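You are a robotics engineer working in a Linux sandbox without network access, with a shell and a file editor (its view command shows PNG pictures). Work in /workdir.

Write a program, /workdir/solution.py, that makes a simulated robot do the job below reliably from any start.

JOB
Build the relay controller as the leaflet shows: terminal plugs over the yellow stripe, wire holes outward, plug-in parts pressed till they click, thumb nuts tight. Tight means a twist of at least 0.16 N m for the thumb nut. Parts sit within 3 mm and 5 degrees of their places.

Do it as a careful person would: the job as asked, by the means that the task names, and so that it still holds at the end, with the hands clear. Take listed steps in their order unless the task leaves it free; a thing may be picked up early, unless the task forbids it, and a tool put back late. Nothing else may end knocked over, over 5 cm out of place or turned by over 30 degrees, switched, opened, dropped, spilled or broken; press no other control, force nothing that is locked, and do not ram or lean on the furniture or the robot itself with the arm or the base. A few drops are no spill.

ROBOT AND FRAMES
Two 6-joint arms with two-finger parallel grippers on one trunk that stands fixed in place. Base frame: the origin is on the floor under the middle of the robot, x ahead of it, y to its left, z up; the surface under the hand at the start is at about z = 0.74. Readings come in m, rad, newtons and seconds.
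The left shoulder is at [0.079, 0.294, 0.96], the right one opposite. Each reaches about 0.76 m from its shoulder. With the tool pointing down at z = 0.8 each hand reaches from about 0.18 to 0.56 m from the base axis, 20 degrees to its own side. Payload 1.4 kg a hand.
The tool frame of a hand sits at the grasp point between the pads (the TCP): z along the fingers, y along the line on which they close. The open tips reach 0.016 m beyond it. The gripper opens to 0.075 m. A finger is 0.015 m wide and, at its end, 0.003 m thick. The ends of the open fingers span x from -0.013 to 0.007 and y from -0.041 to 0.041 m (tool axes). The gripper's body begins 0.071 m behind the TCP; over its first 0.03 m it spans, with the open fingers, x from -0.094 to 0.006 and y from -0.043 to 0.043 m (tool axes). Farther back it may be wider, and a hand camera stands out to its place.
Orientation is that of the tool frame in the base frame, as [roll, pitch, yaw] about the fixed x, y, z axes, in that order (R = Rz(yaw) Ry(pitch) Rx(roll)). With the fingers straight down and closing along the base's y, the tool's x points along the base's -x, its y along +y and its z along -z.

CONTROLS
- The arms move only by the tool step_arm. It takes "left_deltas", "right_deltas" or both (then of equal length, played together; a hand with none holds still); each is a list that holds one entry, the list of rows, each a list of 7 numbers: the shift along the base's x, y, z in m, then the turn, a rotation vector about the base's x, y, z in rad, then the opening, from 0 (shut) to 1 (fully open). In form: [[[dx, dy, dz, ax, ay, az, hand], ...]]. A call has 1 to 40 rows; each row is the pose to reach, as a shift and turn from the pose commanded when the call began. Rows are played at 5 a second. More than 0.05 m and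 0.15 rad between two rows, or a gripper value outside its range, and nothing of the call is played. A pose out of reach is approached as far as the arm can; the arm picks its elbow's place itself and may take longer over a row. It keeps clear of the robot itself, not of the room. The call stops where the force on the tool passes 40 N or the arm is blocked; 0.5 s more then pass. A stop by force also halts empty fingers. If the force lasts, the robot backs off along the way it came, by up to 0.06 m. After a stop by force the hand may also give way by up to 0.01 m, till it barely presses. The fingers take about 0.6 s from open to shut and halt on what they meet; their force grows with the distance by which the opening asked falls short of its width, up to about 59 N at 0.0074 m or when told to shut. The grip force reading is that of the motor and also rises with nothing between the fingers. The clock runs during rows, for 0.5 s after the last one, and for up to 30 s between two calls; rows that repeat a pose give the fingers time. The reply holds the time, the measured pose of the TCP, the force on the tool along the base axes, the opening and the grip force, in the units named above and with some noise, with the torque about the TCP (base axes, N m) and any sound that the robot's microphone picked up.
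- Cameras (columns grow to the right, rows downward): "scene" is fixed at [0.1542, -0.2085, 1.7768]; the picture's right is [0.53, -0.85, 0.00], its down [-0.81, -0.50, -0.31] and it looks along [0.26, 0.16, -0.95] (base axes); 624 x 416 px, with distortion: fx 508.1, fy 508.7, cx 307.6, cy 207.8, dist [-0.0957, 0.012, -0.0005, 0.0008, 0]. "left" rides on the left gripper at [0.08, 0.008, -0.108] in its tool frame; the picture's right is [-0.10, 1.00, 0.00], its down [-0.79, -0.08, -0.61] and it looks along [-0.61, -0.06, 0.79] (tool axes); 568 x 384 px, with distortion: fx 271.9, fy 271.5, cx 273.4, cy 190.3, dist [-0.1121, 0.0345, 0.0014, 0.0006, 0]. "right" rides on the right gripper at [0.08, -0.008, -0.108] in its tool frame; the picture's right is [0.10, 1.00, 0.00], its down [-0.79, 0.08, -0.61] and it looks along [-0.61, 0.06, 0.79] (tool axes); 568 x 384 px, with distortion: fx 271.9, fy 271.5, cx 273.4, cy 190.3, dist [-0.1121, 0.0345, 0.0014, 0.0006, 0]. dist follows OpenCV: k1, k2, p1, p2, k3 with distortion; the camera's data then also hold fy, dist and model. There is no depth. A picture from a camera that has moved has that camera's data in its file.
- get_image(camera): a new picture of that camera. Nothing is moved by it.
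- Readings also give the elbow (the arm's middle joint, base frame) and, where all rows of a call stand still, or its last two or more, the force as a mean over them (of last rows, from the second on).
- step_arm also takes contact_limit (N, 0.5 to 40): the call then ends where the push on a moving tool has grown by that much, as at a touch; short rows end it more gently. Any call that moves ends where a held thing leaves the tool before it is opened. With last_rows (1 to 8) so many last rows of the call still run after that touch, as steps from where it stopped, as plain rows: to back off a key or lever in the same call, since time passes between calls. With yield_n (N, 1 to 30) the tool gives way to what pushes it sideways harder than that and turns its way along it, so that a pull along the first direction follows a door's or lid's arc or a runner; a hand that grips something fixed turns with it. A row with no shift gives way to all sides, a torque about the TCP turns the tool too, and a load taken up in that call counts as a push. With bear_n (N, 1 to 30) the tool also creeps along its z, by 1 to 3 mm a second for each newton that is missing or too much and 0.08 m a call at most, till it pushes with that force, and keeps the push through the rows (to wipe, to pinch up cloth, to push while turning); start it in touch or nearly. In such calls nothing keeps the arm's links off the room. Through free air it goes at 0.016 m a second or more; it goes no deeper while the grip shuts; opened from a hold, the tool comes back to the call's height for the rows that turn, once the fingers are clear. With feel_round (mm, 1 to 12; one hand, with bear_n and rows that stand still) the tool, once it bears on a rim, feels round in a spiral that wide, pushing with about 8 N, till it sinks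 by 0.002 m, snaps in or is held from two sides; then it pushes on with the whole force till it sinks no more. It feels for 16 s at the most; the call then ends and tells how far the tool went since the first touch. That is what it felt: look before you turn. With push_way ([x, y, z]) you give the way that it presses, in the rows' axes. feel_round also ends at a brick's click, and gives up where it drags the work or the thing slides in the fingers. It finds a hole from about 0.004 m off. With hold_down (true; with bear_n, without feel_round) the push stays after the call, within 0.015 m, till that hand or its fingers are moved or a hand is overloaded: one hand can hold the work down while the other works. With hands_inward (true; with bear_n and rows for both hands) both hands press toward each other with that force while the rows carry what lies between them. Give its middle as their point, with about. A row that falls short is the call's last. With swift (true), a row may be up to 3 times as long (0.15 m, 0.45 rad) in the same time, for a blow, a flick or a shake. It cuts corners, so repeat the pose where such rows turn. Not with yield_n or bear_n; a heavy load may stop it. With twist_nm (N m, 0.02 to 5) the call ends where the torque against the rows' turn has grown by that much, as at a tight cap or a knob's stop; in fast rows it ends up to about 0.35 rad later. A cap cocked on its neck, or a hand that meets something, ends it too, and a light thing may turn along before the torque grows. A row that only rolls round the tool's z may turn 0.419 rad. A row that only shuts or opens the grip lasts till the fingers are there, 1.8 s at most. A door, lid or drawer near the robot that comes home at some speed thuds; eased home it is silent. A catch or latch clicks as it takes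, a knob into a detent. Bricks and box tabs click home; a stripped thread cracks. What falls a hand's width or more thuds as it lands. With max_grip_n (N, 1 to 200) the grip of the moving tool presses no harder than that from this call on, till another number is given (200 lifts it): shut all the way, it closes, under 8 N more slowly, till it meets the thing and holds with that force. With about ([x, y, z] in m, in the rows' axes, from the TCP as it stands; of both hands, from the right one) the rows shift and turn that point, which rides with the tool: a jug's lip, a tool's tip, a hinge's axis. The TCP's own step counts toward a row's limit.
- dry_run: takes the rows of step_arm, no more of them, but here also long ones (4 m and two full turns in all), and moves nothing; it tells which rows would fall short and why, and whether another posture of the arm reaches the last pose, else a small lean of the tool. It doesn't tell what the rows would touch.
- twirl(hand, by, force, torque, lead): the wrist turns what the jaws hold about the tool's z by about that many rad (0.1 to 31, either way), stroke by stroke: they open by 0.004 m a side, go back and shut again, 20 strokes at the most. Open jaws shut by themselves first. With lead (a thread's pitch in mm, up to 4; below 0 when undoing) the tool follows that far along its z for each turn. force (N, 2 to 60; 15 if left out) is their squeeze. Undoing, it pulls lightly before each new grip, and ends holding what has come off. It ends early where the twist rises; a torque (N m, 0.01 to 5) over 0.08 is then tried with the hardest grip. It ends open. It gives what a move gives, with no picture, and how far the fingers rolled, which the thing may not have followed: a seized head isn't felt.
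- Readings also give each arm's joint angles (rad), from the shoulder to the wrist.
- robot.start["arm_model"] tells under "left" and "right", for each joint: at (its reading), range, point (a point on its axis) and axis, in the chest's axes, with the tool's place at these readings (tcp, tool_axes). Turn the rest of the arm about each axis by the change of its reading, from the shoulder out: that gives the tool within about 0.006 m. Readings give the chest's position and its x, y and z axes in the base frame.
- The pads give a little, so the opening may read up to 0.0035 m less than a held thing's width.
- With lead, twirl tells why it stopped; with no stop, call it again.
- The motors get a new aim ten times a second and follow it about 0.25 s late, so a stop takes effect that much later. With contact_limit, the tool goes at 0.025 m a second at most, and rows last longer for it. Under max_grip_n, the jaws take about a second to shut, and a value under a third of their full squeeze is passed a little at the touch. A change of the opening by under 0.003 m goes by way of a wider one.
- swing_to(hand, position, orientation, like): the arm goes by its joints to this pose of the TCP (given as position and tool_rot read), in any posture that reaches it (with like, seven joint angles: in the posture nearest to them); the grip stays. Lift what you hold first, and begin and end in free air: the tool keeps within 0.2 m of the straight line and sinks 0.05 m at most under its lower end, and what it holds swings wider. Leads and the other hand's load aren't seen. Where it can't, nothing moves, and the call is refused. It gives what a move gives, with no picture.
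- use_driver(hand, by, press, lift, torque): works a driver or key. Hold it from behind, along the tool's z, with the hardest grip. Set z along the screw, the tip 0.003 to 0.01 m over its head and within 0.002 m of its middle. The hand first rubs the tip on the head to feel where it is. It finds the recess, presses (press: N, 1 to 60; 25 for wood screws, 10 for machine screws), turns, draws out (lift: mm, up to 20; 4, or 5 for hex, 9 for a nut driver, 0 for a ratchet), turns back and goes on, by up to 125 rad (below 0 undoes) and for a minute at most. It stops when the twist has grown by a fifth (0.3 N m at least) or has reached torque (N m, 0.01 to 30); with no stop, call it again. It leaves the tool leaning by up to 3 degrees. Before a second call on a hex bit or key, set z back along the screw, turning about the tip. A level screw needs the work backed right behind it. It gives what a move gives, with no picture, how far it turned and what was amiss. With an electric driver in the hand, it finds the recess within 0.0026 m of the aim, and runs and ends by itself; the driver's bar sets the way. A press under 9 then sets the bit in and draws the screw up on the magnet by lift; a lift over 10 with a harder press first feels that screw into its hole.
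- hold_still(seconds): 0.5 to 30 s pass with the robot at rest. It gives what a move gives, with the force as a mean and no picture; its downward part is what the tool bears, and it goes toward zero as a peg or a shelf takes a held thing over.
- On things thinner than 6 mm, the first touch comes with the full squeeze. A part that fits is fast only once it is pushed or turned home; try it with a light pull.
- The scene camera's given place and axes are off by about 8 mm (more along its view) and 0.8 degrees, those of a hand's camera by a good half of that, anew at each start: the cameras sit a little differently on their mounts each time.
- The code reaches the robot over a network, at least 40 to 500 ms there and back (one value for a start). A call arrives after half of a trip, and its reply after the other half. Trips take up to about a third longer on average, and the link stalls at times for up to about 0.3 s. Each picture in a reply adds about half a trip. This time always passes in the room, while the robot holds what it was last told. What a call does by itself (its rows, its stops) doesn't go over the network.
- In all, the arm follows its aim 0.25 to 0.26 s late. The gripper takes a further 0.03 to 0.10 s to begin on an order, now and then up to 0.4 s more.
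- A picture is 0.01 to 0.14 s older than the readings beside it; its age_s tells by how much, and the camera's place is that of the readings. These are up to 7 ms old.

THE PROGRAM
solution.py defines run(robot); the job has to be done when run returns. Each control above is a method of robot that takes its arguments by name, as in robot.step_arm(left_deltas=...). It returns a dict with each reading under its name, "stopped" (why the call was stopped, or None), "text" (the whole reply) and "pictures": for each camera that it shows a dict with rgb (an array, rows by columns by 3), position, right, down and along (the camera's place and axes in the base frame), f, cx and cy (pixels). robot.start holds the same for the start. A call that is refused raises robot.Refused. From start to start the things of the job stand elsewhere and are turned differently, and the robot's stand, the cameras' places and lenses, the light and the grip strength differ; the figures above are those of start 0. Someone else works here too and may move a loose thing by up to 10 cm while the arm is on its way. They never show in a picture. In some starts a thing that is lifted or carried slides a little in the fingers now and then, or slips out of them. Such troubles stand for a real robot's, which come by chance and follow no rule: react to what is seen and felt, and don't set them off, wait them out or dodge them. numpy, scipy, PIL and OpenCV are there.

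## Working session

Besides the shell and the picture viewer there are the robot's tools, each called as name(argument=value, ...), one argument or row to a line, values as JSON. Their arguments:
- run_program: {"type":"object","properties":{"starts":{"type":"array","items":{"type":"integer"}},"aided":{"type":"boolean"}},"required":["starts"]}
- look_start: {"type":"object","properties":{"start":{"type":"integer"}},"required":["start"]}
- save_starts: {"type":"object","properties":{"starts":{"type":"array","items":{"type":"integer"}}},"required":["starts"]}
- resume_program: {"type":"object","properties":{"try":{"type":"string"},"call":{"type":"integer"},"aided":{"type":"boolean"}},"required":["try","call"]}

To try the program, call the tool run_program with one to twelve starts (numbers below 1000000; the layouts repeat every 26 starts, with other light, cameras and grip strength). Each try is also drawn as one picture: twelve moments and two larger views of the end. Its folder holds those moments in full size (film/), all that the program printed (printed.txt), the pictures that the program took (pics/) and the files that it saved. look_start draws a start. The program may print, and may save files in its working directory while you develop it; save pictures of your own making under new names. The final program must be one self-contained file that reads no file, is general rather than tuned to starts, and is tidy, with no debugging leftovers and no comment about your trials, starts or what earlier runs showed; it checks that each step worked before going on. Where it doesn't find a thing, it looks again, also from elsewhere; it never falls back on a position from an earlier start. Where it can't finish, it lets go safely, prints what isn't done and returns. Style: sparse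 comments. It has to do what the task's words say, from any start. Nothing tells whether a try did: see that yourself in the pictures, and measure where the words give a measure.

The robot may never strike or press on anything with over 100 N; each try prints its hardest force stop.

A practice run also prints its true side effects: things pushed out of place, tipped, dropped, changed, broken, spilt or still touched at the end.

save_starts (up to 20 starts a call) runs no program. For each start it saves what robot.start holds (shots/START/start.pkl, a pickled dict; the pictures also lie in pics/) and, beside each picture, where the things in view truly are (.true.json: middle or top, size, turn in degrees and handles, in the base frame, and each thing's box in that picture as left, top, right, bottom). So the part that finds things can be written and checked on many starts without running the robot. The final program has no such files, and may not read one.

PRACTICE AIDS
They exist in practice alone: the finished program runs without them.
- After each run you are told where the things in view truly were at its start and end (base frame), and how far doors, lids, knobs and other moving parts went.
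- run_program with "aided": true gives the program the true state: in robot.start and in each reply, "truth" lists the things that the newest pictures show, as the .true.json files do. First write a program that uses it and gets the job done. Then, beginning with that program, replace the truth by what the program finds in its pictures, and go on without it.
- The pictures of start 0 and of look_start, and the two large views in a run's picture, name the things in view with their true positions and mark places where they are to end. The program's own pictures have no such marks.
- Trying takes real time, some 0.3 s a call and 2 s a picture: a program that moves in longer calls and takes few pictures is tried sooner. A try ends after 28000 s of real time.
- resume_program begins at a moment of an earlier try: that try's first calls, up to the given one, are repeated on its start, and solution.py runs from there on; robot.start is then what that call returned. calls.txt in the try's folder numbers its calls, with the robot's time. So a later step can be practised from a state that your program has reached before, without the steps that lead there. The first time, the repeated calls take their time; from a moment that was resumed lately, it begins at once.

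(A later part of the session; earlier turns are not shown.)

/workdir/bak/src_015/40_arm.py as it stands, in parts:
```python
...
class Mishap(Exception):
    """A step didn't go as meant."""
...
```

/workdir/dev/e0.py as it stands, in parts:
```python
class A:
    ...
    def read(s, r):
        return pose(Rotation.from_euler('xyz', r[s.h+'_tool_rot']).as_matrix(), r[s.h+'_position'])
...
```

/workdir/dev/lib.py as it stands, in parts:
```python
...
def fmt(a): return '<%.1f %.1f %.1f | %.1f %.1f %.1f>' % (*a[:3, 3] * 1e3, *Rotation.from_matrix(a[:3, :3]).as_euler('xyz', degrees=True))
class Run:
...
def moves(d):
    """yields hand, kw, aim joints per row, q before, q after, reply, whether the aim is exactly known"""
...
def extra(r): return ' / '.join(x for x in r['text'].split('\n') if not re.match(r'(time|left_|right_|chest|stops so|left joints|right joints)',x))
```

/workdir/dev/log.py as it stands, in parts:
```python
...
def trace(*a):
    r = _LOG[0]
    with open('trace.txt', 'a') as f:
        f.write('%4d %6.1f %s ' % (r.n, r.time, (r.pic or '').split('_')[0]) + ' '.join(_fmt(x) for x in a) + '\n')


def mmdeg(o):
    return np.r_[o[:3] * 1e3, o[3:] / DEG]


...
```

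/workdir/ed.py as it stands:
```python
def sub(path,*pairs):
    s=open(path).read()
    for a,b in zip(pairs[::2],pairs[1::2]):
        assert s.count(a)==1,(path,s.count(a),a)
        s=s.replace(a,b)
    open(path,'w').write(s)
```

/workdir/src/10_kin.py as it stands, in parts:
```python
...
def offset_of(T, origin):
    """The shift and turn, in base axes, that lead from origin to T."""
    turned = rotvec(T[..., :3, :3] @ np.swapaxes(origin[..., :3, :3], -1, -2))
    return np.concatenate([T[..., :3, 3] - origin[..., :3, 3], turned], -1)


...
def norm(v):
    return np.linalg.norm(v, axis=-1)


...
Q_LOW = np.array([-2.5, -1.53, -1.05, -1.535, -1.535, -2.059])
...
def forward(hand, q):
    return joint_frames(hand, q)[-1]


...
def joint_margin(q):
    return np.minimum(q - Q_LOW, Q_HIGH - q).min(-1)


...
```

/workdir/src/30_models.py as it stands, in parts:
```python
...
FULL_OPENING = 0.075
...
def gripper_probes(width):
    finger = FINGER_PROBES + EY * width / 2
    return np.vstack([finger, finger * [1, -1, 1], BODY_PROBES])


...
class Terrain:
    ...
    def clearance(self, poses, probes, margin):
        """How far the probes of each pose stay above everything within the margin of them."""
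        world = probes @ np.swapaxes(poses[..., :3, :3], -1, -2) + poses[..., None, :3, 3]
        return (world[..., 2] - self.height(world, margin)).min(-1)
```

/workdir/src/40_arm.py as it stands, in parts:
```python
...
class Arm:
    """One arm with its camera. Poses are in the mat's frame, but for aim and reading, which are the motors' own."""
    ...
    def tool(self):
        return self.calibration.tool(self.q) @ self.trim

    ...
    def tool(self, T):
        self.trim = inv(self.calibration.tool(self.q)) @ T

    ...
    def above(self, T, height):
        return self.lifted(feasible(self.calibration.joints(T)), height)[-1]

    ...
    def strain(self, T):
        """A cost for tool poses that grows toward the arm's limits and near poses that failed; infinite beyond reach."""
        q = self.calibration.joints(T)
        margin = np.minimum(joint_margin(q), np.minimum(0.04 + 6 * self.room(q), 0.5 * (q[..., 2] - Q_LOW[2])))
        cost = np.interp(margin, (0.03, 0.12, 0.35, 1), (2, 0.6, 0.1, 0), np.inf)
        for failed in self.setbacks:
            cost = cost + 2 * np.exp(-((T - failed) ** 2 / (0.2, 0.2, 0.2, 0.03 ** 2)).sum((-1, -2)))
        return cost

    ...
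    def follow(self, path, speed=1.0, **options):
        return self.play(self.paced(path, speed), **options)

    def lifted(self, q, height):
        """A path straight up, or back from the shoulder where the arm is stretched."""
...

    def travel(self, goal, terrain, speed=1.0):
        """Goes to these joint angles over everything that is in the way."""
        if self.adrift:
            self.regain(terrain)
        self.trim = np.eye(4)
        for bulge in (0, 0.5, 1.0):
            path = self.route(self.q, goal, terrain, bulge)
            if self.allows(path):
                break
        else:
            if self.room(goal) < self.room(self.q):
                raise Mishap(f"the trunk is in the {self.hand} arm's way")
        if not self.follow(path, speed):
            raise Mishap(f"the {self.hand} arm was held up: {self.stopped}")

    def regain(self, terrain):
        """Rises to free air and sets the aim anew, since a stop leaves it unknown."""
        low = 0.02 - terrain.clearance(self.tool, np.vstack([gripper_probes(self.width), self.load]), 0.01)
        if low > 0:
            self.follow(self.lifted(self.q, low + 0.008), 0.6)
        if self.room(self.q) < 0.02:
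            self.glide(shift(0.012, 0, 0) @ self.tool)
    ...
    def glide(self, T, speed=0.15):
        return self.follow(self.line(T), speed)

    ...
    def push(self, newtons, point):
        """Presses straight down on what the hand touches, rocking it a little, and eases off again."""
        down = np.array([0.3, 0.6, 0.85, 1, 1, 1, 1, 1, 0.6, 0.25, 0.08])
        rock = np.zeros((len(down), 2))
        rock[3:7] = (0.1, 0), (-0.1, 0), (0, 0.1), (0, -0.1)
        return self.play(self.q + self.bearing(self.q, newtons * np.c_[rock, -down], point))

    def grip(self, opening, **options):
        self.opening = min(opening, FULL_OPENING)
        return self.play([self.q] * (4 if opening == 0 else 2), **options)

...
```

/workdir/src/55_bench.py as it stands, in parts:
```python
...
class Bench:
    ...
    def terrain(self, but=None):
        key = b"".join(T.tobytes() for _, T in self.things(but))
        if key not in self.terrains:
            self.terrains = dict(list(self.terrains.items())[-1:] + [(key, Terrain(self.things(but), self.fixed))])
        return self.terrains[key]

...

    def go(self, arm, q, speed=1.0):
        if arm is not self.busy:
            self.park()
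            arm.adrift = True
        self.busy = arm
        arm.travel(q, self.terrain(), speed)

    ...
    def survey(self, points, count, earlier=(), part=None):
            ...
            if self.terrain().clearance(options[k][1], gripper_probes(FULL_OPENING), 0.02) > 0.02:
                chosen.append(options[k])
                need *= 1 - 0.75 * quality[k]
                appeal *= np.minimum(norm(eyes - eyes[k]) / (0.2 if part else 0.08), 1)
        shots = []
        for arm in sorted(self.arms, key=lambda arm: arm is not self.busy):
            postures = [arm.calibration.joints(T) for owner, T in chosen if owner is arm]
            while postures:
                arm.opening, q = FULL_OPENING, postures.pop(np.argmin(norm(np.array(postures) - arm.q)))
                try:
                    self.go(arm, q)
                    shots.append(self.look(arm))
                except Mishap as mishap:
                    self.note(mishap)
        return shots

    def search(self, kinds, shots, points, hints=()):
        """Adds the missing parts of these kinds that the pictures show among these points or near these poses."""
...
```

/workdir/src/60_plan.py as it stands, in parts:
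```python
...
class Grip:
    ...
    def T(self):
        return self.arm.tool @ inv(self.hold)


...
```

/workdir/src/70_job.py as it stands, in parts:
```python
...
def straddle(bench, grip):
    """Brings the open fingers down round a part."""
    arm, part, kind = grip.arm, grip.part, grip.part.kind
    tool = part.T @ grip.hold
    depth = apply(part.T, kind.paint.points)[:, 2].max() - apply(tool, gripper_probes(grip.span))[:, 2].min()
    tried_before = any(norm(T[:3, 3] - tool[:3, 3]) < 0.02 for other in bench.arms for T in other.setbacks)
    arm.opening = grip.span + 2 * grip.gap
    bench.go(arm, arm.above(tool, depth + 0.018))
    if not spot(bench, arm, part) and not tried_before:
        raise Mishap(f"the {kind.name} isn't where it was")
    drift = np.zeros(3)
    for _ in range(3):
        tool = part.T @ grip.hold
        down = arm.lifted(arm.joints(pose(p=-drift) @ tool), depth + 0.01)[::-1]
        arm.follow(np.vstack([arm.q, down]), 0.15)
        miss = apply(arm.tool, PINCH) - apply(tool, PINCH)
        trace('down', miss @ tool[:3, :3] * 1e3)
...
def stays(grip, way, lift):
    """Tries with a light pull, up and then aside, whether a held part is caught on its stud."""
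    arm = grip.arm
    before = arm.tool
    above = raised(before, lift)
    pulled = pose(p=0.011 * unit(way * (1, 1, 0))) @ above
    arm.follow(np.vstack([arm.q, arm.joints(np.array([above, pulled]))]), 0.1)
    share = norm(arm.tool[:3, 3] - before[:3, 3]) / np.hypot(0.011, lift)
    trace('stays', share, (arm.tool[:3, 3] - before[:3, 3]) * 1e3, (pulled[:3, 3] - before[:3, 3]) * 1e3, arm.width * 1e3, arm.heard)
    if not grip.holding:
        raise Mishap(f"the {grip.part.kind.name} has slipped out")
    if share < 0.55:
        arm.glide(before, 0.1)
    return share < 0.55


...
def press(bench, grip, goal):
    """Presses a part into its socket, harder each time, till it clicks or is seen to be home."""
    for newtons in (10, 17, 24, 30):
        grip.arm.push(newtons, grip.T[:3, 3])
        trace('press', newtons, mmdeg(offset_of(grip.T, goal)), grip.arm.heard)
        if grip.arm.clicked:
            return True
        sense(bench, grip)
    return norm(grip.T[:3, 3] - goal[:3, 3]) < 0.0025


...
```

```bash
cd /workdir; sed -n 66,80p runs/019_start137/trace.txt | cut -c1-200; echo ...; sed -n 388,425p runs/019_start137/trace.txt | cut -c1-200; echo ...; sed -n 495,530p runs/019_start137/trace.txt | cut -c1-200;  echo; grep -B16 -A22 "CUT" runs/019_start130/trace.txt | cut -c1-200
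```

```text
 163  218.7 189 goal None inf <23.8 137.6 6.4 | 15.0 -90.0 0.0> 16.211
 166  226.1 193 sense 0.703 0.300 False [0.0 -0.0 0.3 0.0 -0.0 -0.0] <22.8 138.6 30.3 | 69.2 -89.5 -54.3>
 167  228.3 193 set [-0.6 0.6 0.4 -0.0 0.1 0.1]
 175  237.5 202 inspect short spacer 2 0.963 1.331 <11.1 134.9 6.4 | -165.4 -90.0 0.0>
 175  237.5 202 ==== short spacer left 13.271 0.011 <11.1 134.9 6.4 | -165.4 -90.0 0.0> <23.7 140.3 22.3 | -162.8 -28.9 -173.9>
 181  249.0 209 track 0.682 0.429 [-0.1 0.0 -0.2 -0.0 0.0 0.3]
 182  250.9 209 down [1.5 -2.5 -5.1]
 185  252.0 214 track 0.658 0.479 [-0.0 0.1 -0.2 0.0 -0.0 0.2]
 186  254.2 214 down [3.2 -0.9 -4.6]
 188  255.3 217 track 0.668 0.441 [0.1 -0.2 -0.2 0.0 -0.0 0.3]
 189  257.1 217 down [1.4 -1.4 -5.0]
 191  258.3 220 track 0.667 0.447 [-0.1 0.1 -0.1 0.0 -0.0 -0.1]
 191  258.3 220 MISHAP the fingers don't get round the short spacer
 199  269.6 229 inspect short spacer 2 0.724 1.367 <22.3 138.0 6.4 | 13.6 -90.0 0.0>
 199  269.6 229 ==== short spacer right 6.318 0.011 <22.3 138.0 6.4 | 13.6 -90.0 0.0> <6.8 134.3 17.0 | -180.0 50.0 -166.4>
...
 804 1197.5 861 inspect thumb nut 2 0.180 0.131 <-120.3 -53.1 -8.0 | 0.0 -0.0 -90.9>
 807 1203.8 864 inspect thumb nut 3 0.351 0.218 <-120.0 -53.2 -8.0 | -0.0 -0.0 -20.3>
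 810 1211.6 868 inspect thumb nut 4 0.382 0.314 <-120.1 -53.2 -8.0 | 0.0 -0.0 173.5>
 810 1211.6 868 ==== thumb nut right 3.966 0.011 <-120.1 -53.2 -8.0 | 0.0 -0.0 173.5> <-120.1 -53.2 16.0 | 180.0 -0.0 -171.5>
 813 1217.3 871 track 0.741 0.747 [-0.0 0.1 -0.0 0.0 0.0 0.0]
 814 1219.2 871 down [1.9 -1.0 -8.0]
 816 1220.3 874 track 0.737 0.767 [-0.2 0.1 0.1 0.0 0.0 0.0]
 817 1222.2 874 down [-0.2 0.8 -7.5]
 819 1223.3 877 track 0.749 0.798 [0.0 0.0 0.0 -0.0 0.0 0.0]
 820 1225.1 877 down [0.7 -0.4 -7.5]
 822 1226.2 880 track 0.737 0.754 [0.0 0.1 -0.0 0.0 0.0 -0.0]
 822 1226.2 880 MISHAP the fingers don't get round the thumb nut
 830 1234.5 888 inspect thumb nut 2 0.195 0.154 <-120.5 -53.0 -8.0 | 0.0 -0.0 -112.1>
 833 1240.0 891 inspect thumb nut 3 0.244 0.213 <-120.5 -53.0 -8.0 | 0.0 -0.0 -145.0>
 836 1247.5 894 inspect thumb nut 4 0.375 0.277 <-120.3 -53.1 -8.0 | 0.0 -0.0 153.9>
 836 1247.5 894 ==== thumb nut right 5.276 0.007 <-120.3 -53.1 -8.0 | 0.0 -0.0 153.9> <-119.6 -55.3 16.0 | -180.0 -15.0 108.9>
 839 1251.0 897 track 0.461 0.800 [-0.1 0.0 -0.0 -0.0 0.0 -0.0]
 840 1252.9 897 down [1.0 -1.1 0.7]
 841 1252.9 899 track 0.446 0.806 [-0.2 -0.1 -0.4 0.0 0.0 0.1]
 841 1252.9 899 miss [0.2 -1.7 0.2]
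 844 1257.8 899 gripped 22.700 23.600
 845 1257.8 903 sense 0.462 0.751 True [1.5 -0.1 0.0 0.0 0.3 0.0] <-122.7 -53.6 -8.0 | 0.2 -0.7 153.8>
 845 1257.8 903 goal <-52.5 80.0 59.6 | 0.0 0.0 -165.0> 0.436 <-22.0 -248.0 0.0 | -0.0 0.0 -90.0> 4.380
 848 1266.4 906 sense 0.611 0.770 False [0.0 0.1 -0.4 0.0 -0.4 0.0] <-53.8 77.5 83.4 | 0.3 0.6 34.9>
 850 1269.4 908 sense 0.608 0.720 False [-0.0 0.0 -0.1 -0.0 -0.2 -0.0] <-54.2 78.0 72.4 | 0.1 0.5 35.2>
 850 1269.4 908 over [-1.7 -2.0 5.4 -0.1 0.4 0.2]
 851 1271.7 908 dive 0 [0.0 0.0] [0.0 0.0] [0.5 1.1 -2.7]
 852 1279.0 908 screw 1750 255 22.600 0.070 0.015 
 853 1280.8 908 stays 0.157 [-1.0 1.3 1.5] [-6.0 9.2 9.0] 22.600 
 857 1287.7 916 track 0.554 0.853 [-0.0 -0.0 1.4 0.0 -0.0 0.0]
 857 1287.7 916 back 245 [-2.6 0.6 -0.6 -0.1 0.4 -0.1] 65.352
 859 1294.3 916 screw 1495 500 21.400 0.090 0.014 
 861 1299.7 916 back 245 [-0.3 0.5 0.5 0.1 0.4 -0.1] 65.352
 863 1305.7 916 screw 1250 745 22.600 0.080 0.012 
 866 1311.1 925 track 0.545 0.880 [-0.0 -0.0 -1.1 0.0 -0.0 0.0]
 866 1311.1 925 back 245 [-1.4 -0.5 0.1 0.0 0.5 0.1] 64.239
 868 1317.5 925 screw 1005 990 22.400 0.100 0.013 
 870 1323.1 925 back 245 [-1.7 -0.1 -0.3 0.1 0.3 -0.0] 64.239
...
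 985 1562.9 1041 screw 45 2099 21.100 0.080 0.010 
 986 1564.0 1041 screw 45 2104 21.100 0.080 0.006 
 988 1569.4 1041 back 230 [0.9 -1.7 1.2 -0.2 -0.2 -0.3] 61.344
 990 1573.1 1041 screw 45 2149 21.100 0.050 0.010 
 991 1575.2 1041 screw 45 2194 21.100 0.120 0.009 
 992 1577.4 1041 screw 45 2239 21.100 0.150 0.023 
 993 1579.5 1041 screw 45 2284 21.100 0.450 0.055 
1001 1590.0 1064 inspect thumb nut 2 0.497 0.076 <208.4 173.2 3.8 | 142.4 -90.0 0.0>
1004 1595.2 1067 inspect thumb nut 3 0.494 0.073 <208.1 173.1 3.8 | 142.6 -90.0 0.0>
1007 1601.3 1070 inspect thumb nut 4 0.494 0.076 <208.1 172.6 3.8 | 143.8 -90.0 0.0>
1007 1601.3 1070 ==== thumb nut right 24.519 0.011 <208.1 172.6 3.8 | 143.8 -90.0 0.0> <216.0 161.0 24.6 | -159.2 37.7 -55.2>
1013 1611.6 1076 track 0.731 0.744 [-0.1 -0.3 -0.8 0.0 0.0 0.5]
1014 1613.7 1076 down [-0.9 1.3 -0.7]
1015 1613.7 1078 track 0.656 0.626 [0.3 -0.1 -0.7 0.0 0.0 0.0]
1015 1613.7 1078 miss [-1.4 1.8 -1.4]
1019 1620.9 1078 gripped 0.000 23.600
1019 1620.9 1078 MISHAP the thumb nut isn't in the fingers
1037 1645.4 1100 sought thumb nut [0.2 0.2 0.0] <210.0 179.0 -6.3 | 0.0 -33.2 -176.5>
1043 1653.4 1106 inspect thumb nut 2 0.709 0.088 <209.7 180.1 -4.2 | 0.0 -41.6 -176.7>
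1046 1660.2 1110 inspect thumb nut 3 1.101 0.549 <209.3 180.4 -3.8 | 0.0 -41.8 -176.9>
1046 1660.2 1110 ==== thumb nut left 11.022 0.011 <209.3 180.4 -3.8 | 0.0 -41.8 -176.9> <213.4 184.5 18.2 | -159.1 20.9 167.6>
1049 1665.1 1113 track 0.815 0.721 [-0.2 -0.4 -0.3 -0.0 0.0 -0.1]
1050 1667.4 1113 down [0.8 -0.6 -0.2]
1051 1667.4 1115 track 0.755 0.547 [-0.2 0.5 0.1 0.0 -0.0 -0.4]
1051 1667.4 1115 miss [0.7 -0.6 0.2]
1055 1673.9 1115 gripped 21.100 23.600
1056 1673.9 1120 sense 0.801 0.235 True [-2.7 -0.4 1.0 -0.0 0.3 -0.1] <210.3 175.7 -2.0 | 0.1 -42.2 -177.2>
1056 1673.9 1120 goal None inf <-23.7 153.6 0.7 | -5.0 -8.7 165.4> 8.972
1059 1678.5 1123 sense 0.642 0.004 False [-0.9 0.0 -0.8 0.0 0.3 0.0] <-24.4 156.9 22.8 | -5.5 -9.3 165.6>
1060 1681.0 1123 set [-0.6 1.8 -0.4 0.0 -0.3 0.1]
1069 1695.5 1133 inspect thumb nut 2 0.793 0.416 <-20.9 152.4 0.0 | 0.0 -0.0 -66.1>
1069 1695.5 1133 ==== thumb nut right 0.196 0.011 <-20.9 152.4 0.0 | 0.0 -0.0 -66.1> <-20.9 152.4 18.5 | -180.0 -0.0 -81.1>
1075 1707.4 1139 track 0.675 0.789 [0.1 -0.2 0.1 -0.0 -0.0 0.0]
1076 1709.4 1139 down [0.2 0.4 -0.4]
1077 1709.4 1141 track 0.567 0.900 [0.0 0.0 0.0 -0.0 -0.0 0.0]
1077 1709.4 1141 miss [0.3 1.2 -0.4]

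 285  413.3 324 track 0.000 0.697 [0.3 0.9 -2.9 0.0 0.0 1.1]
 286  415.9 324 down [-0.8 -0.6 -1.7]
 287  415.9 326 track 0.000 0.320 [-0.0 -3.3 0.3 -0.0 0.0 -0.4]
 287  415.9 326 miss [-0.5 2.1 -2.6]
 288  417.9 326 miss [-0.2 0.5 -1.3]
 291  423.3 326 gripped 19.100 20.100
 292  423.3 331 sense 0.000 0.277 True [-3.5 -0.2 3.0 -0.0 -0.1 -0.1] <334.1 231.0 -8.2 | 8.0 0.5 167.6>
 292  423.3 331 goal <38.0 -40.0 21.6 | 0.0 0.0 180.0> 2.035 <130.0 144.0 0.0 | -0.0 -0.0 165.0> 5.359
 295  429.1 334 sense 0.654 0.266 False [0.2 -0.5 -0.1 -0.1 0.6 -0.1] <33.2 -40.6 46.1 | -0.0 -0.6 -179.8>
 297  432.3 336 sense 0.642 0.234 False [-0.1 -0.2 -0.1 -0.0 -0.1 -0.0] <34.7 -41.1 32.9 | -0.4 -0.4 179.8>
 297  432.3 336 over [-3.3 -1.1 4.9 0.4 0.4 -0.2]
 298  434.8 336 dive 0 [0.0 0.0] [0.0 0.0] [-1.0 -0.5 -3.6]
 299  437.8 336 press 10 [-1.6 -1.3 3.1 0.0 0.0 -0.3] 
 300  437.8 340 sense 0.610 0.085 False [0.1 0.0 0.0 -0.0 0.3 -0.0] <36.2 -42.0 25.3 | -0.0 -0.2 179.6>
 301  441.3 340 press 17 [-2.7 -2.7 3.5 0.2 0.3 -0.5] 
 302  441.3 342 sense 0.597 0.091 False [0.1 0.0 -0.0 0.0 0.2 -0.0] <35.9 -42.0 25.2 | -0.2 -0.6 179.6>
 303  443.6 342 CUT None w: [0.106, -0.335, 1.2209] left joints allow a turn about the tool's z of: [2.967, 0.0] chest position: [-0.0001, 0.0001, 0.9601] chest axes: [[1.0, 0.0, 0.0003], [0.0, 1.0, 0
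 303  443.6 342 press 24 [-8.5 2.6 -3.2 1.2 2.0 -0.7] 
 304  443.6 344 sense 0.105 0.090 False [0.1 0.0 0.0 0.0 0.2 0.0] <29.6 -37.7 18.7 | -1.2 -2.2 179.3>
 305  445.1 344 CUT None w: [0.106, -0.335, 1.2209] left joints allow a turn about the tool's z of: [2.967, 0.0] chest position: [-0.0001, 0.0001, 0.9601] chest axes: [[1.0, 0.0, 0.0003], [0.0, 1.0, 0
 305  445.1 344 press 30 [-8.5 2.7 -3.2 1.1 2.2 -0.7] 
 306  445.1 346 sense 0.100 0.089 False [0.1 0.0 0.0 0.0 0.2 0.0] <29.4 -37.7 18.7 | -1.2 -2.4 179.3>
 308  446.8 348 sense 0.108 0.111 False [-0.1 -0.0 -0.0 0.0 -0.2 0.0] <26.7 -37.0 21.6 | -1.3 -3.3 179.1>
 311  452.8 348 over [0.3 -1.6 5.3 -0.0 0.3 0.0]
 312  455.0 348 dive 1 [0.5 0.5] [-0.7 -0.3] [2.1 0.1 -5.4]
 313  458.0 348 press 10 [3.0 1.1 -2.1 0.3 -0.2 0.2] heard: snap
 321  468.8 362 inspect relay 2 0.747 0.303 <212.4 92.9 2.0 | 90.0 -0.0 90.7>
 321  468.8 362 ==== relay left 11.183 0.011 <212.4 92.9 2.0 | 90.0 -0.0 90.7> <229.6 93.1 10.6 | 180.0 25.0 -179.3>
 324  473.1 365 track 0.754 0.768 [0.8 0.1 -1.1 -0.0 0.0 -0.9]
 325  475.7 365 down [-1.3 0.4 -2.4]
 326  475.7 367 track 0.705 0.698 [-1.2 0.1 -0.3 0.0 -0.0 0.4]
 326  475.7 367 miss [-1.7 0.5 -1.2]
 330  482.5 367 gripped 27.000 28.100
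 331  482.5 372 sense 0.676 0.537 True [-1.2 0.1 0.2 -0.0 -0.6 -0.1] <212.8 94.2 1.9 | 89.4 -0.1 90.0>
 331  482.5 372 goal None inf <110.1 14.5 10.1 | 90.0 -0.0 15.0> 10.258
 334  486.7 376 sense 0.546 0.478 False [-0.0 -0.1 0.0 -0.0 1.2 -0.0] <110.2 15.1 27.1 | 91.7 0.6 15.5>
 335  489.1 376 set [0.0 2.8 -1.3 0.6 0.3 0.5]
 343  497.5 385 inspect relay 2 0.626 0.290 <107.8 16.7 10.1 | 90.0 0.0 14.0>
 343  497.5 385 ==== relay right 6.201 0.007 <107.8 16.7 10.1 | 90.0 0.0 14.0> <114.3 -9.3 17.0 | -180.0 -40.0 104.0>
 349  507.2 391 track 0.522 0.426 [0.1 -0.8 -0.7 0.0 0.0 1.7]
 350  509.6 391 down [1.3 1.0 -0.7]
 351  509.6 393 track 0.374 0.529 [-0.4 1.3 -1.6 0.0 0.0 -0.4]
```

```bash
cd /workdir; cat > t47.py <<'E'
import sys,time; sys.path.insert(0,'dev')
exec(open('dev/lib.py').read())
R=Run(sys.argv[1]); L=[x for x in R.L if x[0]!='note']
for i in map(int,sys.argv[2].split(',')):
    n,kw,r=L[i]; print(i,n,{k:(len(v[0]) if 'deltas' in k else v) for k,v in kw.items()}, extra(r)[:700])
E
python t47.py 019_start137 683,684,685,700,701,719,720,779,780,781,795,796; python t47.py 019_start130 303,305
```

```text
683 dry_run {'right_deltas': 36} right hand would fall short: row 36 (row 36: the arm would meet the robot's body; short by 0.016 m and 0.0 rad; no clear posture reaches the last pose from here; it does with the tool turned by [-0.105, 0.244, -0.017] rad about the base axes)
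684 dry_run {'right_deltas': 36} every row is in reach
685 step_arm {'right_deltas': 28} right hand out of reach, approached as far as the arm can: row 27 (row 27: the arm would meet the robot's body; short by 0.014 m and 0.0 rad)
700 dry_run {'right_deltas': 36} every row is in reach
701 step_arm {'right_deltas': 14} right hand out of reach, approached as far as the arm can: row 13 (row 13: the arm would meet the robot's body; short by 0.005 m and 0.0 rad)
719 dry_run {'left_deltas': 36} every row is in reach
720 step_arm {'left_deltas': 22} left hand out of reach, approached as far as the arm can: row 21 (row 21: the arm would meet the robot's body; short by 0.02 m and 0.017 rad)
779 dry_run {'right_deltas': 35} right hand would fall short: row 34, 35 (row 34: the arm would meet the robot's body; short by 0.008 m and 0.0 rad; no clear posture reaches the last pose from here; it does with the tool turned by [-0.14, 0.227, 0.0] rad about the base axes)
780 dry_run {'right_deltas': 36} right hand would fall short: row 36 (row 36: the arm would meet the robot's body; short by 0.02 m and 0.0 rad; no clear posture reaches the last pose from here; it does with the tool turned by [-0.14, 0.227, 0.0] rad about the base axes)
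781 dry_run {'right_deltas': 36} right hand would fall short: row 36 (row 36: the arm would meet the robot's body; short by 0.021 m and 0.0 rad; no clear posture reaches the last pose from here; it does with the tool turned by [-0.14, 0.227, 0.0] rad about the base axes)
795 dry_run {'right_deltas': 36} every row is in reach
796 step_arm {'right_deltas': 22} right hand out of reach, approached as far as the arm can: row 21 (row 21: the arm would meet the robot's body; short by 0.007 m and 0.0 rad)
303 step_arm {'left_deltas': 13} left hand out of reach, approached as far as the arm can: row 5 (row 5: the arm would meet the robot's body; short by 0.012 m and 0.052 rad)
305 step_arm {'left_deltas': 14} left hand out of reach, approached as far as the arm can: row 1 (row 1: the arm would meet the robot's body; short by 0.048 m and 0.14 rad)
```

```bash
cd /workdir; cat src/10_kin.py | sed -n 1,200p; grep -l BULK t*.py dev/*.py; ls dev
```

```text
"""Assembles the relay controller with two soft-jointed arms, guided by the hand cameras."""
import copy
import itertools
import re

import cv2
import numpy as np
from scipy import ndimage
from scipy.spatial.transform import Rotation

cv2.setNumThreads(1)

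DEG = np.pi / 180
MM = 0.001
EX, EY, EZ = np.eye(3)
HANDS = ("left", "right")
SIDE = {"left": 1.0, "right": -1.0}


class Mishap(Exception):
    """A step didn't go as meant."""


# ---------------------------------------------------------------- poses

def pose(R=None, p=None):
    T = np.eye(4)
    if R is not None:
        T[:3, :3] = R
    if p is not None:
        T[:3, 3] = p
    return T


def shift(x, y, z):
    return pose(p=(x, y, z))


def turn(axis, angle):
    """Turns about the x, y or z axis (0, 1, 2) for any array of angles."""
    angle = np.asarray(angle, float)
    T = np.zeros(angle.shape + (4, 4))
    i, j = (axis + 1) % 3, (axis + 2) % 3
    T[..., axis, axis] = T[..., 3, 3] = 1
    T[..., i, i] = T[..., j, j] = np.cos(angle)
    T[..., j, i] = np.sin(angle)
    T[..., i, j] = -np.sin(angle)
    return T


def inv(T):
    out = np.zeros_like(T)
    out[..., :3, :3] = np.swapaxes(T[..., :3, :3], -1, -2)
    out[..., :3, 3] = -np.einsum("...ji,...j->...i", T[..., :3, :3], T[..., :3, 3])
    out[..., 3, 3] = 1
    return out


def apply(T, points):
    return np.asarray(points) @ T[:3, :3].T + T[:3, 3]


def rotation(vector):
    return cv2.Rodrigues(np.array(vector, float))[0]


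def rotvec(R):
    return Rotation.from_matrix(R).as_rotvec()


def nudge(twist):
    return pose(rotation(twist[3:]), twist[:3])


def twist_of(T):
    return np.r_[T[:3, 3], rotvec(T[:3, :3])]


def offset_of(T, origin):
    """The shift and turn, in base axes, that lead from origin to T."""
    turned = rotvec(T[..., :3, :3] @ np.swapaxes(origin[..., :3, :3], -1, -2))
    return np.concatenate([T[..., :3, 3] - origin[..., :3, 3], turned], -1)


def moved_by(T, offset):
    return pose(rotation(offset[3:]) @ T[:3, :3], T[:3, 3] + offset[:3])


def raised(T, height):
    return shift(0, 0, height) @ T


def blend(A, B, share):
    R = rotation(share * rotvec(B[:3, :3] @ A[:3, :3].T)) @ A[:3, :3]
    return pose(R, A[:3, 3] + share * (B[:3, 3] - A[:3, 3]))


def norm(v):
    return np.linalg.norm(v, axis=-1)


def unit(v):
    return v / (norm(v)[..., None] + 1e-12)


def wrap(angle, period=2 * np.pi):
    return (angle + period / 2) % period - period / 2


# ---------------------------------------------------------------- kinematics

LINKS = np.array([[0.02, 0, 0], [0, 0, 0.264], [0.245, 0, 0.06], [0.074, 0, 0], [0, 0, 0], [0.1663, 0, -0.044]])
JOINT_AXES = (2, 1, 1, 1, 2, 0)
FLANGE = pose([[0, 0, 1], [0, 1, 0], [-1, 0, 0]])
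Q_LOW = np.array([-2.5, -1.53, -1.05, -1.535, -1.535, -2.059])
Q_HIGH = np.array([2.5, 2.05, 1.48, 1.535, 1.535, 2.059])


def shoulder(hand):
    return np.array([0.06, 0.3 * SIDE[hand], 0.96])


def joint_frames(hand, q):
    """The frames just behind each joint, then that of the tool."""
    q = np.asarray(q)
    T, frames = pose(p=shoulder(hand)), []
    for j in range(6):
        T = T @ turn(JOINT_AXES[j], q[..., j])
        frames.append(T)
        T = T @ pose(p=LINKS[j])
    return frames + [T @ FLANGE]


def forward(hand, q):
    return joint_frames(hand, q)[-1]


def inverse(hand, T):
    """Joint angles for tool poses; a pose too far away gives an elbow beyond its limit."""
    R = T[..., :3, :3] @ FLANGE[:3, :3].T
    wrist = T[..., :3, 3] - R @ LINKS[5] - shoulder(hand)
    q1 = np.arctan2(wrist[..., 1], wrist[..., 0])
    R = turn(2, -q1)[..., :3, :3] @ R
    pitch = np.arctan2(-R[..., 2, 0], R[..., 0, 0])
    q5 = np.arcsin(np.clip(R[..., 1, 0], -1, 1))
    q6 = np.arctan2(-R[..., 1, 2], R[..., 1, 1])
    out = norm(wrist[..., :2]) - LINKS[0, 0] - LINKS[3, 0] * np.cos(pitch)
    up = wrist[..., 2] + LINKS[3, 0] * np.sin(pitch)
    a, b = norm(LINKS[1]), norm(LINKS[2])
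    bend = np.arccos(np.clip((out ** 2 + up ** 2 - a * a - b * b) / (2 * a * b), -1, 1))
    q2 = np.arctan2(out, up) - np.arctan2(b * np.sin(bend), a + b * np.cos(bend))
    q3 = bend - np.arctan2(LINKS[2, 0], LINKS[2, 2])
    return np.stack([q1, q2, q3, pitch - q2 - q3, q5, q6], -1)


def joint_margin(q):
    return np.minimum(q - Q_LOW, Q_HIGH - q).min(-1)


def feasible(q):
    """The nearest angles within the limits; an overstretched arm keeps its direction."""
    short = np.maximum(Q_LOW[2] + 0.015 - q[..., 2:3], 0)
    return np.clip(q + short * [0, -0.49, 1, -0.51, 0, 0], Q_LOW + 0.015, Q_HIGH - 0.015)


def tool_pose(p, yaw=0.0, tilt=0.0):
    """Fingers down, tipped away from the camera by tilt, then turned by yaw."""
    return pose(p=p) @ turn(2, yaw) @ turn(1, np.pi - np.asarray(tilt))

t25.py
e0.py
e1.py
e2.py
e3.py
e4.py
e5.py
e6.py
e7.py
e8.py
e9.py
fix.py
lib.py
log.py
util.py
```

```bash
cd /workdir; cat src/35_calib.py; cat sm.py
```

```text
# ---------------------------------------------------------------- calibration

def match_mat(shot, guess, reach, turns):
    """The mat's pose, near the guess, that best explains the blue in a picture, and how well it does."""
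    cell = 0.005
    xs, ys = np.arange(-0.15, 0.26, cell), np.arange(-0.44, 0.44, cell)
    X, Y = np.meshgrid(xs, ys, indexing="ij")
    pattern = np.where((X > -0.094) & (X < 0.204) & (abs(Y) < 0.388) & ((abs(X) > 0.075) | (abs(Y) > 0.106)), 1, -1)
    n = round(reach / cell)
    X, Y = np.meshgrid(*(a[0] + cell * np.arange(-n, len(a) + n) for a in (xs, ys)), indexing="ij")
    best = (-np.inf, guess)
    for angle in turns:
        T = guess @ turn(2, angle)
        uv = shot.project(apply(T, np.stack([X, Y, 0 * X], -1)))
        hsv = to_hsv(shot.colours(uv))
        evidence = (likeness(hsv, "mat") - 0.5 * likeness(hsv, "pale")) * shot.shows(uv)
        score = cv2.matchTemplate(np.float32(evidence), np.float32(pattern), cv2.TM_CCORR) / pattern.size
        i, j = np.unravel_index(score.argmax(), score.shape)
        if score[i, j] > best[0]:
            best = (score[i, j], T @ shift((i - n) * cell, (j - n) * cell, 0))
    return best[1], best[0]


def find_site(pictures):
    """The mat's pose in the base frame, from the first camera that shows it well."""
    for camera in ("scene", *HANDS):
        shot = Shot(pictures[camera])
        shot.balance()
        site, score = match_mat(shot, shift(0.38, 0, 0.74 - TABLE_Z), 0.25, np.arange(-10, 11, 2) * DEG)
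        if score > 0.2:
            return site
    raise Mishap("no camera shows the mat")


def gravity_torques(hand, q):
    frames = joint_frames(hand, q)
    places = [f[..., :3, 3] for f in frames]
    weights = [(1, 14.4, (places[1] + places[2]) / 2), (2, 9.6, (places[2] + places[3]) / 2),
               (3, 4.6, (places[3] + places[4]) / 2 + 0.03 * frames[3][..., :3, 2]),
               (5, 10.8, places[5] + 0.064 * frames[5][..., :3, 0])]
    torques = np.zeros(np.shape(q))
    for j in range(1, 5):
        arm = sum(w * (p - places[j]) for k, w, p in weights if k >= j)
        axis = frames[j][..., :3, JOINT_AXES[j]]
        torques[..., j] = arm[..., 0] * axis[..., 1] - arm[..., 1] * axis[..., 0]
    return torques


class Calibration:
    """Where the tool truly is, in the mat's frame, for given motor angles; learnt from the hand's pictures.

    The unknowns are the errors of the arm's foot and of its tool, the joints' offsets and their sag."""

    PRIOR = np.r_[np.zeros(18), 0, 0.001, 0, 0.008, 0.008, 0]
    DOUBT = np.r_[0.02, 0.02, 0.006, 0.015, 0.015, 0.03, [0.002] * 3, [0.006] * 3, [0.03] * 6,
                  1e-6, 0.002, 0.003, 0.006, 0.006, 1e-6]
    PLAY = np.array([2.2, 1.2, 1.2, 1.5, 1.5, 1.5]) * 1e-3

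    def __init__(self, hand, site):
        self.hand, self.site = hand, site
        self.x, self.doubt = self.PRIOR.copy(), np.diag(self.DOUBT ** 2)
        self.records = []

    def foot(self, x):
        at = pose(p=shoulder(self.hand))
        return inv(self.site) @ at @ nudge(x[:6]) @ inv(at)

    def bend(self, x, torques):
        return x[12:18] + x[18:] * torques + 0.0015 * np.tanh(torques / 0.05)

    def tool(self, q, x=None, torques=None):
        x = self.x if x is None else x
        torques = gravity_torques(self.hand, q) if torques is None else torques
        return self.foot(x) @ forward(self.hand, q + self.bend(x, torques)) @ nudge(x[6:12])

    def joints(self, T):
        q = inverse(self.hand, inv(self.foot(self.x)) @ T @ inv(nudge(self.x[6:12])))
        return q - self.bend(self.x, gravity_torques(self.hand, q))

    def slopes(self, q):
        torques = gravity_torques(self.hand, q)
        T = self.tool(q, self.x, torques)
        return T, np.stack([offset_of(self.tool(q, self.x + step, torques), T) for step in 1e-6 * np.eye(24)], -1) / 1e-6

    def joint_slopes(self, q):
        return offset_of(self.tool(q + 1e-6 * np.eye(6)), self.tool(q)).T / 1e-6

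    def scatter(self, q):
        J = self.joint_slopes(q) * self.PLAY
        return J @ J.T + spread(0.0002, 0.0005)

    def doubt_at(self, q):
        J = self.slopes(q)[1]
        return J @ self.doubt @ J.T + self.scatter(q)

    def learn(self, q, T, info):
        """Takes in a measured tool pose, unless a posture like it is on record."""
        if any(abs(q - known).max() < 0.12 for known, _, _ in self.records):
            return
        weight = np.linalg.solve(np.eye(6) + info @ self.scatter(q), info)
        self.records = self.records[-79:] + [(q, T, weight)]
        qs, poses, weights = map(np.array, zip(*self.records))
        prior = np.diag(self.DOUBT ** -2.0)
        for _ in range(3 if len(qs) < 6 else 1):
            predicted, J = self.slopes(qs)
            miss = offset_of(predicted, poses)
            strain = np.einsum("ni,nij,nj->n", miss, weights, miss) * (len(qs) >= 6)
            JW = np.einsum("nip,nij,n->pnj", J, weights, 1 / (1 + strain / 40)).reshape(24, -1)
            self.doubt = np.linalg.inv(JW @ J.reshape(-1, 24) + prior)
            self.x = self.x - self.doubt @ (JW @ miss.ravel() + prior @ (self.x - self.PRIOR))


def lever(arm):
    """Maps a shift and turn about one point to the same about a point this far from it."""
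    A = np.eye(6)
    A[:3, 3:] = np.cross(np.eye(3), arm).T
    return A


class HandCamera:
    def __init__(self, calibration, mount):
        self.calibration, self.nominal, self.mount = calibration, mount, mount
        self.gain = np.full(3, 1 / 255, np.float32)

    def find_mount(self, pictures):
        """Finds how the camera sits on the hand from pictures of the open fingers."""
        shots = [shot_at(Shot(picture), self.nominal) for picture in pictures]
        for shot in shots:
            shot.balance()
        fingers = [(Fingers(FULL_OPENING), np.eye(4))]
        starts = [self.nominal @ nudge(np.r_[step, 0, 0, 0]) for step in 0.005 * np.r_[[0 * EX], np.eye(3), -np.eye(3)]]
        fits = [fit_camera([shot_at(s, start) for s in shots], fingers, (24, 12, 6, 3), spread(0.006, 0.004))
                for start in starts]
        rough = pose(self.nominal[:3, :3], max(fits, key=lambda fit: fit[2])[0][:3, 3])
        self.mount, _, share = fit_camera([shot_at(s, rough) for s in shots], fingers, (5, 3, 2, 1.5), spread(0.01, 0.008))
        return share

    def locate(self, picture, q, width, scenery, others, trim=np.eye(4)):
        """The picture as a Shot whose pose is fitted to the scenery in it, if enough of that shows."""
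        calibration, shot = self.calibration, Shot(picture)
        tool = calibration.tool(q)
        shot.T = tool @ self.mount
        shot.blocked = gripper_mask(shot, self.mount, width)
        if not shot.balance(MAT_POINTS):
            shot.gain = self.gain
        self.gain = shot.gain
        to_camera = lever(shot.eye - tool[:3, 3])
        doubt = to_camera @ calibration.doubt_at(q) @ to_camera.T
        blur = shot.focal[0] * np.sqrt(np.trace(doubt[:3, :3]) / 0.2 ** 2 + np.trace(doubt[3:, 3:]))
        reaches = [r for r in (30, 18, 10, 6) if r < 2.2 * blur] + [4, 2]
        if not calibration.records:
            shot.T = inv(match_mat(shot, np.eye(4), 0.08, np.arange(-8, 9, 2) * DEG)[0]) @ shot.T
        camera, info, shot.share = fit_camera([shot], scenery, reaches, 2 * doubt, others, 1.3 * reaches[0])
        shot.sure = shot.share > 0.35
        if shot.sure:
            shot.T = camera
            calibration.learn(q, camera @ inv(self.mount), to_camera.T @ info @ to_camera)
        else:
            shot.T = tool @ trim @ self.mount
        shot.tool = shot.T @ inv(self.mount)
        return shot

import sys,glob,re,collections
for d in sorted(glob.glob(f'/workdir/runs/{sys.argv[1]}_*'),key=lambda d:int(d.split('start')[1])):
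    L=open(d+'/trace.txt').read().splitlines(); W=[l.split() for l in L]
    c=collections.Counter(re.sub(r'[\d.]+','N',' '.join(w[3:]))[:75] for w in W if len(w)>3 and w[3] in('MISHAP','SKIPPED','CUT'))
    c=collections.Counter({re.sub(r'CUT None.*','CUT short',k).replace('MISHAP the ','').replace('stopped in row N ',''):v for k,v in c.items()})
    n=lambda t:sum(len(w)>3 and w[3]==t for w in W)
    print(d.split('/')[-1],'t=%s'%[w[1] for w in W if len(w)>3 and w[0].isdigit()][-1],'stock',[w[4] for w in W if len(w)>4 and w[3]=='stock'],'picks',n('===='),'dives',n('dive'),'sought',n('sought'),'|',' '.join(open(d+'/printed.txt').read().split())[-150:])
    if c: print('     ',dict(c))
```

```bash
cd /workdir; cat t25.py; cat t24.py | head -30; cat > t48.py <<'E'
import sys,time; sys.path.insert(0,'dev')
exec(open('dev/lib.py').read())
def room(T):
    gaps = Arm.BULK[:, :3] @ np.swapaxes(T[..., :3:2, :3], -1, -2) + T[..., None, :3:2, 3] - Arm.TRUNK
    return (norm(np.maximum(gaps, 0)) - Arm.BULK[:, 3])
for d in sorted(glob.glob('runs/01[59]_*')):
    for i,h,kw,A,q0,q1,r,ok in moves(d):
        m=re.search(r"row (\d+): the arm would meet the robot's body; short by ([\d.]+) m and ([\d.]+)",r['text'])
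        if m:
            k=int(m[1])-1; T=forward(h,A[k]); print(d[5:],i,h,m[2],m[3],fmt(T),'room',room(T).min().round(3),room(T).argmin(),'end',room(forward(h,q1)).min().round(3),'open',round(kw[h+'_deltas'][0][k][6],2),A[k])
E
python t48.py 2>&1 | cut -c1-220
```

```text
exec(open('dev/lib.py').read())
import pickle,collections
D=[];C=collections.Counter()
for d in glob.glob('runs/014_*'):
    for hand,path,text in pickle.load(open(d+'/guard.pkl','rb')):
        m=re.search(r"\(row (\d+): ([^;]*)",text)
        C[(m.group(2)[:30],int(m.group(1))>6) if m else text[:40]]+=1
        if m and 'body' in m.group(2) and int(m.group(1))>6: D.append((hand,shift(.003,0,0)@path[int(m.group(1))-1],1))
        elif not m and 'REFUSED' not in text: D.append((hand,path[-1],0))
if __name__=='__main__':
    print(C)
    import matplotlib; matplotlib.use('Agg'); import matplotlib.pyplot as P
    X=np.array([[T[0,3],T[1,3]*SIDE[h],T[2,3],np.arctan2(-T[0,1],T[1,1])*SIDE[h]/DEG,np.arcsin(-T[2,0])/DEG,(T[0,:3]@Arm.BULK.T+T[0,3]-Arm.TRUNK).min()] for h,T,b in D if b])
    f,A=P.subplots(2,3,figsize=(16,8))
    for a,(i,j,c) in zip(A.ravel(),[(3,4,0),(3,4,5),(1,2,5),(4,0,3),(3,0,4),(1,5,2)]): f.colorbar(a.scatter(X[:,i],X[:,j],c=X[:,c],s=8,cmap='jet'))
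    P.tight_layout();P.savefig('v/a.png',dpi=90)
exec(open('dev/lib.py').read())
K=np.array([80,80,80,10,10,10])
for d in ['012_start11','012_start21']:
    tags={int(l.split()[0]):l.split()[3] for l in open(f'runs/{d}/trace.txt') if l.split()[3] in('final','stroke')}
    out=[]
    for i,h,kw,A,q0,q1,r,ok in moves('runs/'+d):
        if i in tags and ok:
            J=offset_of(forward(h,q1+1e-6*np.eye(6)),forward(h,q1)).T/1e-6
            w=np.linalg.solve(J.T,K*(A[-1]-q1)); out.append('%s%.0f/%.0f'%(tags[i][0],-w[5]*100,r[h+'_moment'][2]*100))
    print(' '.join(out))
015_start1 297 left 0.005 0.017 <320.3 -34.0 783.2 | -179.5 49.3 179.2> room -0.002 6 end 0.006 open 0.0 [-1.11  0.59  0.5  -0.01  0.74 -0.9 ]
015_start1 299 left 0.027 0.105 <314.6 -28.4 775.7 | 178.6 47.4 177.2> room -0.008 6 end 0.006 open 0.0 [-1.11  0.6   0.5   0.01  0.71 -0.9 ]
015_start1 301 left 0.04 0.14 <308.3 -22.7 767.2 | 176.7 45.5 175.2> room -0.014 6 end 0.006 open 0.0 [-1.11  0.61  0.51  0.03  0.69 -0.9 ]
015_start1 303 left 0.025 0.087 <315.6 -29.6 778.1 | 179.1 47.9 177.8> room -0.007 6 end 0.006 open 0.0 [-1.11  0.59  0.5   0.    0.72 -0.9 ]
015_start1 307 left 0.006 0.035 <324.3 -38.5 826.7 | -178.2 50.1 -179.6> room 0.002 6 end -0.001 open 1.0 [-1.11  0.48  0.45  0.12  0.74 -0.9 ]
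015_start7 965 right 0.002 0.07 <209.1 -245.9 840.5 | 179.4 1.4 177.9> room 0.04 10 end 0.056 open 0.0 [ 0.26 -0.14  0.97  0.72  0.    0.3 ]
015_start7 966 right 0.003 0.035 <273.9 -229.4 841.9 | 175.3 15.0 173.4> room 0.056 1 end 0.056 open 0.0 [ 0.26 -0.12  0.94  0.48 -0.02  0.37]
019_start130 303 left 0.012 0.052 <281.3 26.5 721.9 | 165.6 11.1 170.8> room -0.009 6 end 0.051 open 0.0 [-0.95  0.82  0.2   0.6   0.31 -0.82]
019_start130 305 left 0.048 0.14 <340.6 -18.8 763.6 | 173.0 26.0 174.3> room 0.031 6 end 0.051 open 0.0 [-0.94  0.74  0.14  0.47  0.42 -0.82]
019_start137 685 right 0.014 0.0 <221.2 -206.1 803.6 | 179.5 5.6 114.1> room -0.003 9 end 0.005 open 0.5 [ 0.38 -0.07  1.08  0.54 -0.1   1.53]
019_start137 701 right 0.005 0.0 <220.5 -205.0 803.8 | -179.5 5.6 -120.9> room -0.001 3 end 0.005 open 0.5 [ 0.6   0.01  1.    0.46  0.03 -0.43]
019_start137 720 left 0.02 0.017 <221.4 -203.0 803.1 | -180.0 13.9 89.5> room -0.003 9 end 0.005 open 0.5 [-1.26  1.16 -0.86  1.03 -0.08  0.31]
019_start137 796 right 0.007 0.0 <220.4 -204.5 804.4 | 179.4 5.0 124.8> room 0.001 9 end 0.005 open 0.5 [ 0.38 -0.05  1.06  0.53 -0.08  1.34]
019_start142 1214 left 0.002 0.175 <206.6 -153.6 800.8 | 179.9 -1.1 137.0> room -0.001 9 end 0.004 open 1.0 [-1.21  1.22 -0.94  1.31 -0.01 -0.46]
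```

```bash
cd /workdir; cat ed.py; python - <<'E'
from ed import sub
sub('src/40_arm.py',
'''        margin = np.minimum(joint_margin(q), np.minimum(0.04 + 6 * self.room(q), 0.5 * (q[..., 2] - Q_LOW[2])))
        cost = np.interp(margin, (0.03, 0.12, 0.35, 1), (2, 0.6, 0.1, 0), np.inf)
''','''        margin = np.minimum(joint_margin(q), 0.5 * (q[..., 2] - Q_LOW[2]))
        cost = np.maximum(np.interp(margin, (0.03, 0.12, 0.35, 1), (2, 0.6, 0.1, 0), np.inf),
                          np.interp(self.room(q), (-0.002, 0.007, 0.014, 0.05, 0.16), (7, 1.3, 0.6, 0.1, 0), np.inf))
''',
'''    def travel(self, goal, terrain, speed=1.0):
        """Goes to these joint angles over everything that is in the way."""
        if self.adrift:
            self.regain(terrain)
''','''    def travel(self, goal, terrain, opening=None):
        """Goes to these joint angles over everything that is in the way."""
        if self.adrift:
            self.regain(terrain)
        if opening not in (None, self.opening):
            self.rise(terrain, opening, 0.008)
            self.opening = opening
''',
'''        if not self.follow(path, speed):
            raise Mishap(f"the {self.hand} arm was held up: {self.stopped}")

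    def regain(self, terrain):
        """Rises to free air and sets the aim anew, since a stop leaves it unknown."""
        low = 0.02 - terrain.clearance(self.tool, np.vstack([gripper_probes(self.width), self.load]), 0.01)
        if low > 0:
            self.follow(self.lifted(self.q, low + 0.008), 0.6)
''','''        if not self.follow(path):
            raise Mishap(f"the {self.hand} arm was held up: {self.stopped or 'out of reach'}")

    def rise(self, terrain, opening, margin):
        """Lifts the hand till the fingers are this far above everything, also at another opening."""
        probes = np.vstack([*map(gripper_probes, np.linspace(self.width, opening, 3)), self.load])
        low = margin - terrain.clearance(self.tool, probes, 0.01)
        if low > 0:
            self.follow(self.lifted(self.q, low + 0.008), 0.6)

    def regain(self, terrain):
        """Rises to free air and sets the aim anew, since a stop leaves it unknown."""
        self.rise(terrain, self.width, 0.02)
''')
sub('src/55_bench.py',
'''    def go(self, arm, q, speed=1.0):''','''    def go(self, arm, q, opening=None):''',
'''        arm.travel(q, self.terrain(), speed)''','''        arm.travel(q, self.terrain(), opening)''',
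'''                arm.opening, q = FULL_OPENING, postures.pop(np.argmin(norm(np.array(postures) - arm.q)))
                try:
                    self.go(arm, q)
''','''                try:
                    self.go(arm, postures.pop(np.argmin(norm(np.array(postures) - arm.q))), FULL_OPENING)
''')
sub('src/70_job.py',
'''    arm.opening = grip.span + 2 * grip.gap
    bench.go(arm, arm.above(tool, depth + 0.018))
''','''    bench.go(arm, arm.above(tool, depth + 0.018), grip.span + 2 * grip.gap)
''',
'''    share = norm(arm.tool[:3, 3] - before[:3, 3]) / np.hypot(0.011, lift)
    trace('stays', share,''','''    caught = norm(arm.tool[:2, 3] - before[:2, 3]) < 0.007
    trace('stays', norm(arm.tool[:2, 3] - before[:2, 3]) / 0.011,''',
'''    if share < 0.55:
        arm.glide(before, 0.1)
    return share < 0.55
''','''    if caught:
        arm.glide(before, 0.1)
    return caught
''',
'''        grip.arm.push(newtons, grip.T[:3, 3])
        trace('press', newtons, mmdeg(offset_of(grip.T, goal)), grip.arm.heard)
        if grip.arm.clicked:
            return True
''','''        pressed = grip.arm.push(newtons, grip.T[:3, 3])
        trace('press', newtons, mmdeg(offset_of(grip.T, goal)), grip.arm.heard)
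        if grip.arm.clicked or not pressed:
            return grip.arm.clicked
''')
E
grep -n "speed" src/55_bench.py src/70_job.py; grep -n "\.go(\|travel(" src/*.py; grep -h stays runs/019*/trace.txt | awk '{print $6,$7,$8,$9,$10,$11}' | tr -d '[]' | awk '{printf "%.2f\n", sqrt($1*$1+$2*$2)/11}' | sort -n | uniq -c | awk '{printf "%s:%s ", $2,$1}'
```

```text
def sub(path,*pairs):
    s=open(path).read()
    for a,b in zip(pairs[::2],pairs[1::2]):
        assert s.count(a)==1,(path,s.count(a),a)
        s=s.replace(a,b)
    open(path,'w').write(s)
src/70_job.py:236:def screw(bench, arm, tools, speed, newtons):
src/70_job.py:242:        aims = arm.paced(np.vstack([arm.q, arm.joints(tools[:count])]), speed)
src/40_arm.py:158:    def travel(self, goal, terrain, opening=None):
src/55_bench.py:56:            arm.travel(arm.rest, self.fixed)
src/55_bench.py:88:            self.busy.travel(self.busy.rest, self.terrain())
src/55_bench.py:96:        arm.travel(q, self.terrain(), opening)
src/55_bench.py:132:                    self.go(arm, postures.pop(np.argmin(norm(np.array(postures) - arm.q))), FULL_OPENING)
src/70_job.py:66:    bench.go(arm, arm.above(tool, depth + 0.018), grip.span + 2 * grip.gap)
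src/70_job.py:129:    bench.go(arm, arm.above(T @ grip.hold, 0.022))
src/70_job.py:169:    bench.go(arm, arm.above(entry @ grip.hold, 0.018))
0.00:4 0.01:1 0.04:1 0.06:1 0.07:4 0.08:1 0.09:2 0.10:5 0.11:3 0.13:7 0.14:5 0.15:8 0.16:9 0.17:6 0.18:6 0.19:11 0.20:8 0.21:10 0.22:4 0.23:3 0.24:10 0.25:4 0.26:4 0.27:7 0.28:3 0.29:1 0.30:1 0.31:1 0.32:4 0.33:1 0.34:2 0.35:1 0.36:3 0.39:1 0.41:1 0.92:1 0.98:1 
```

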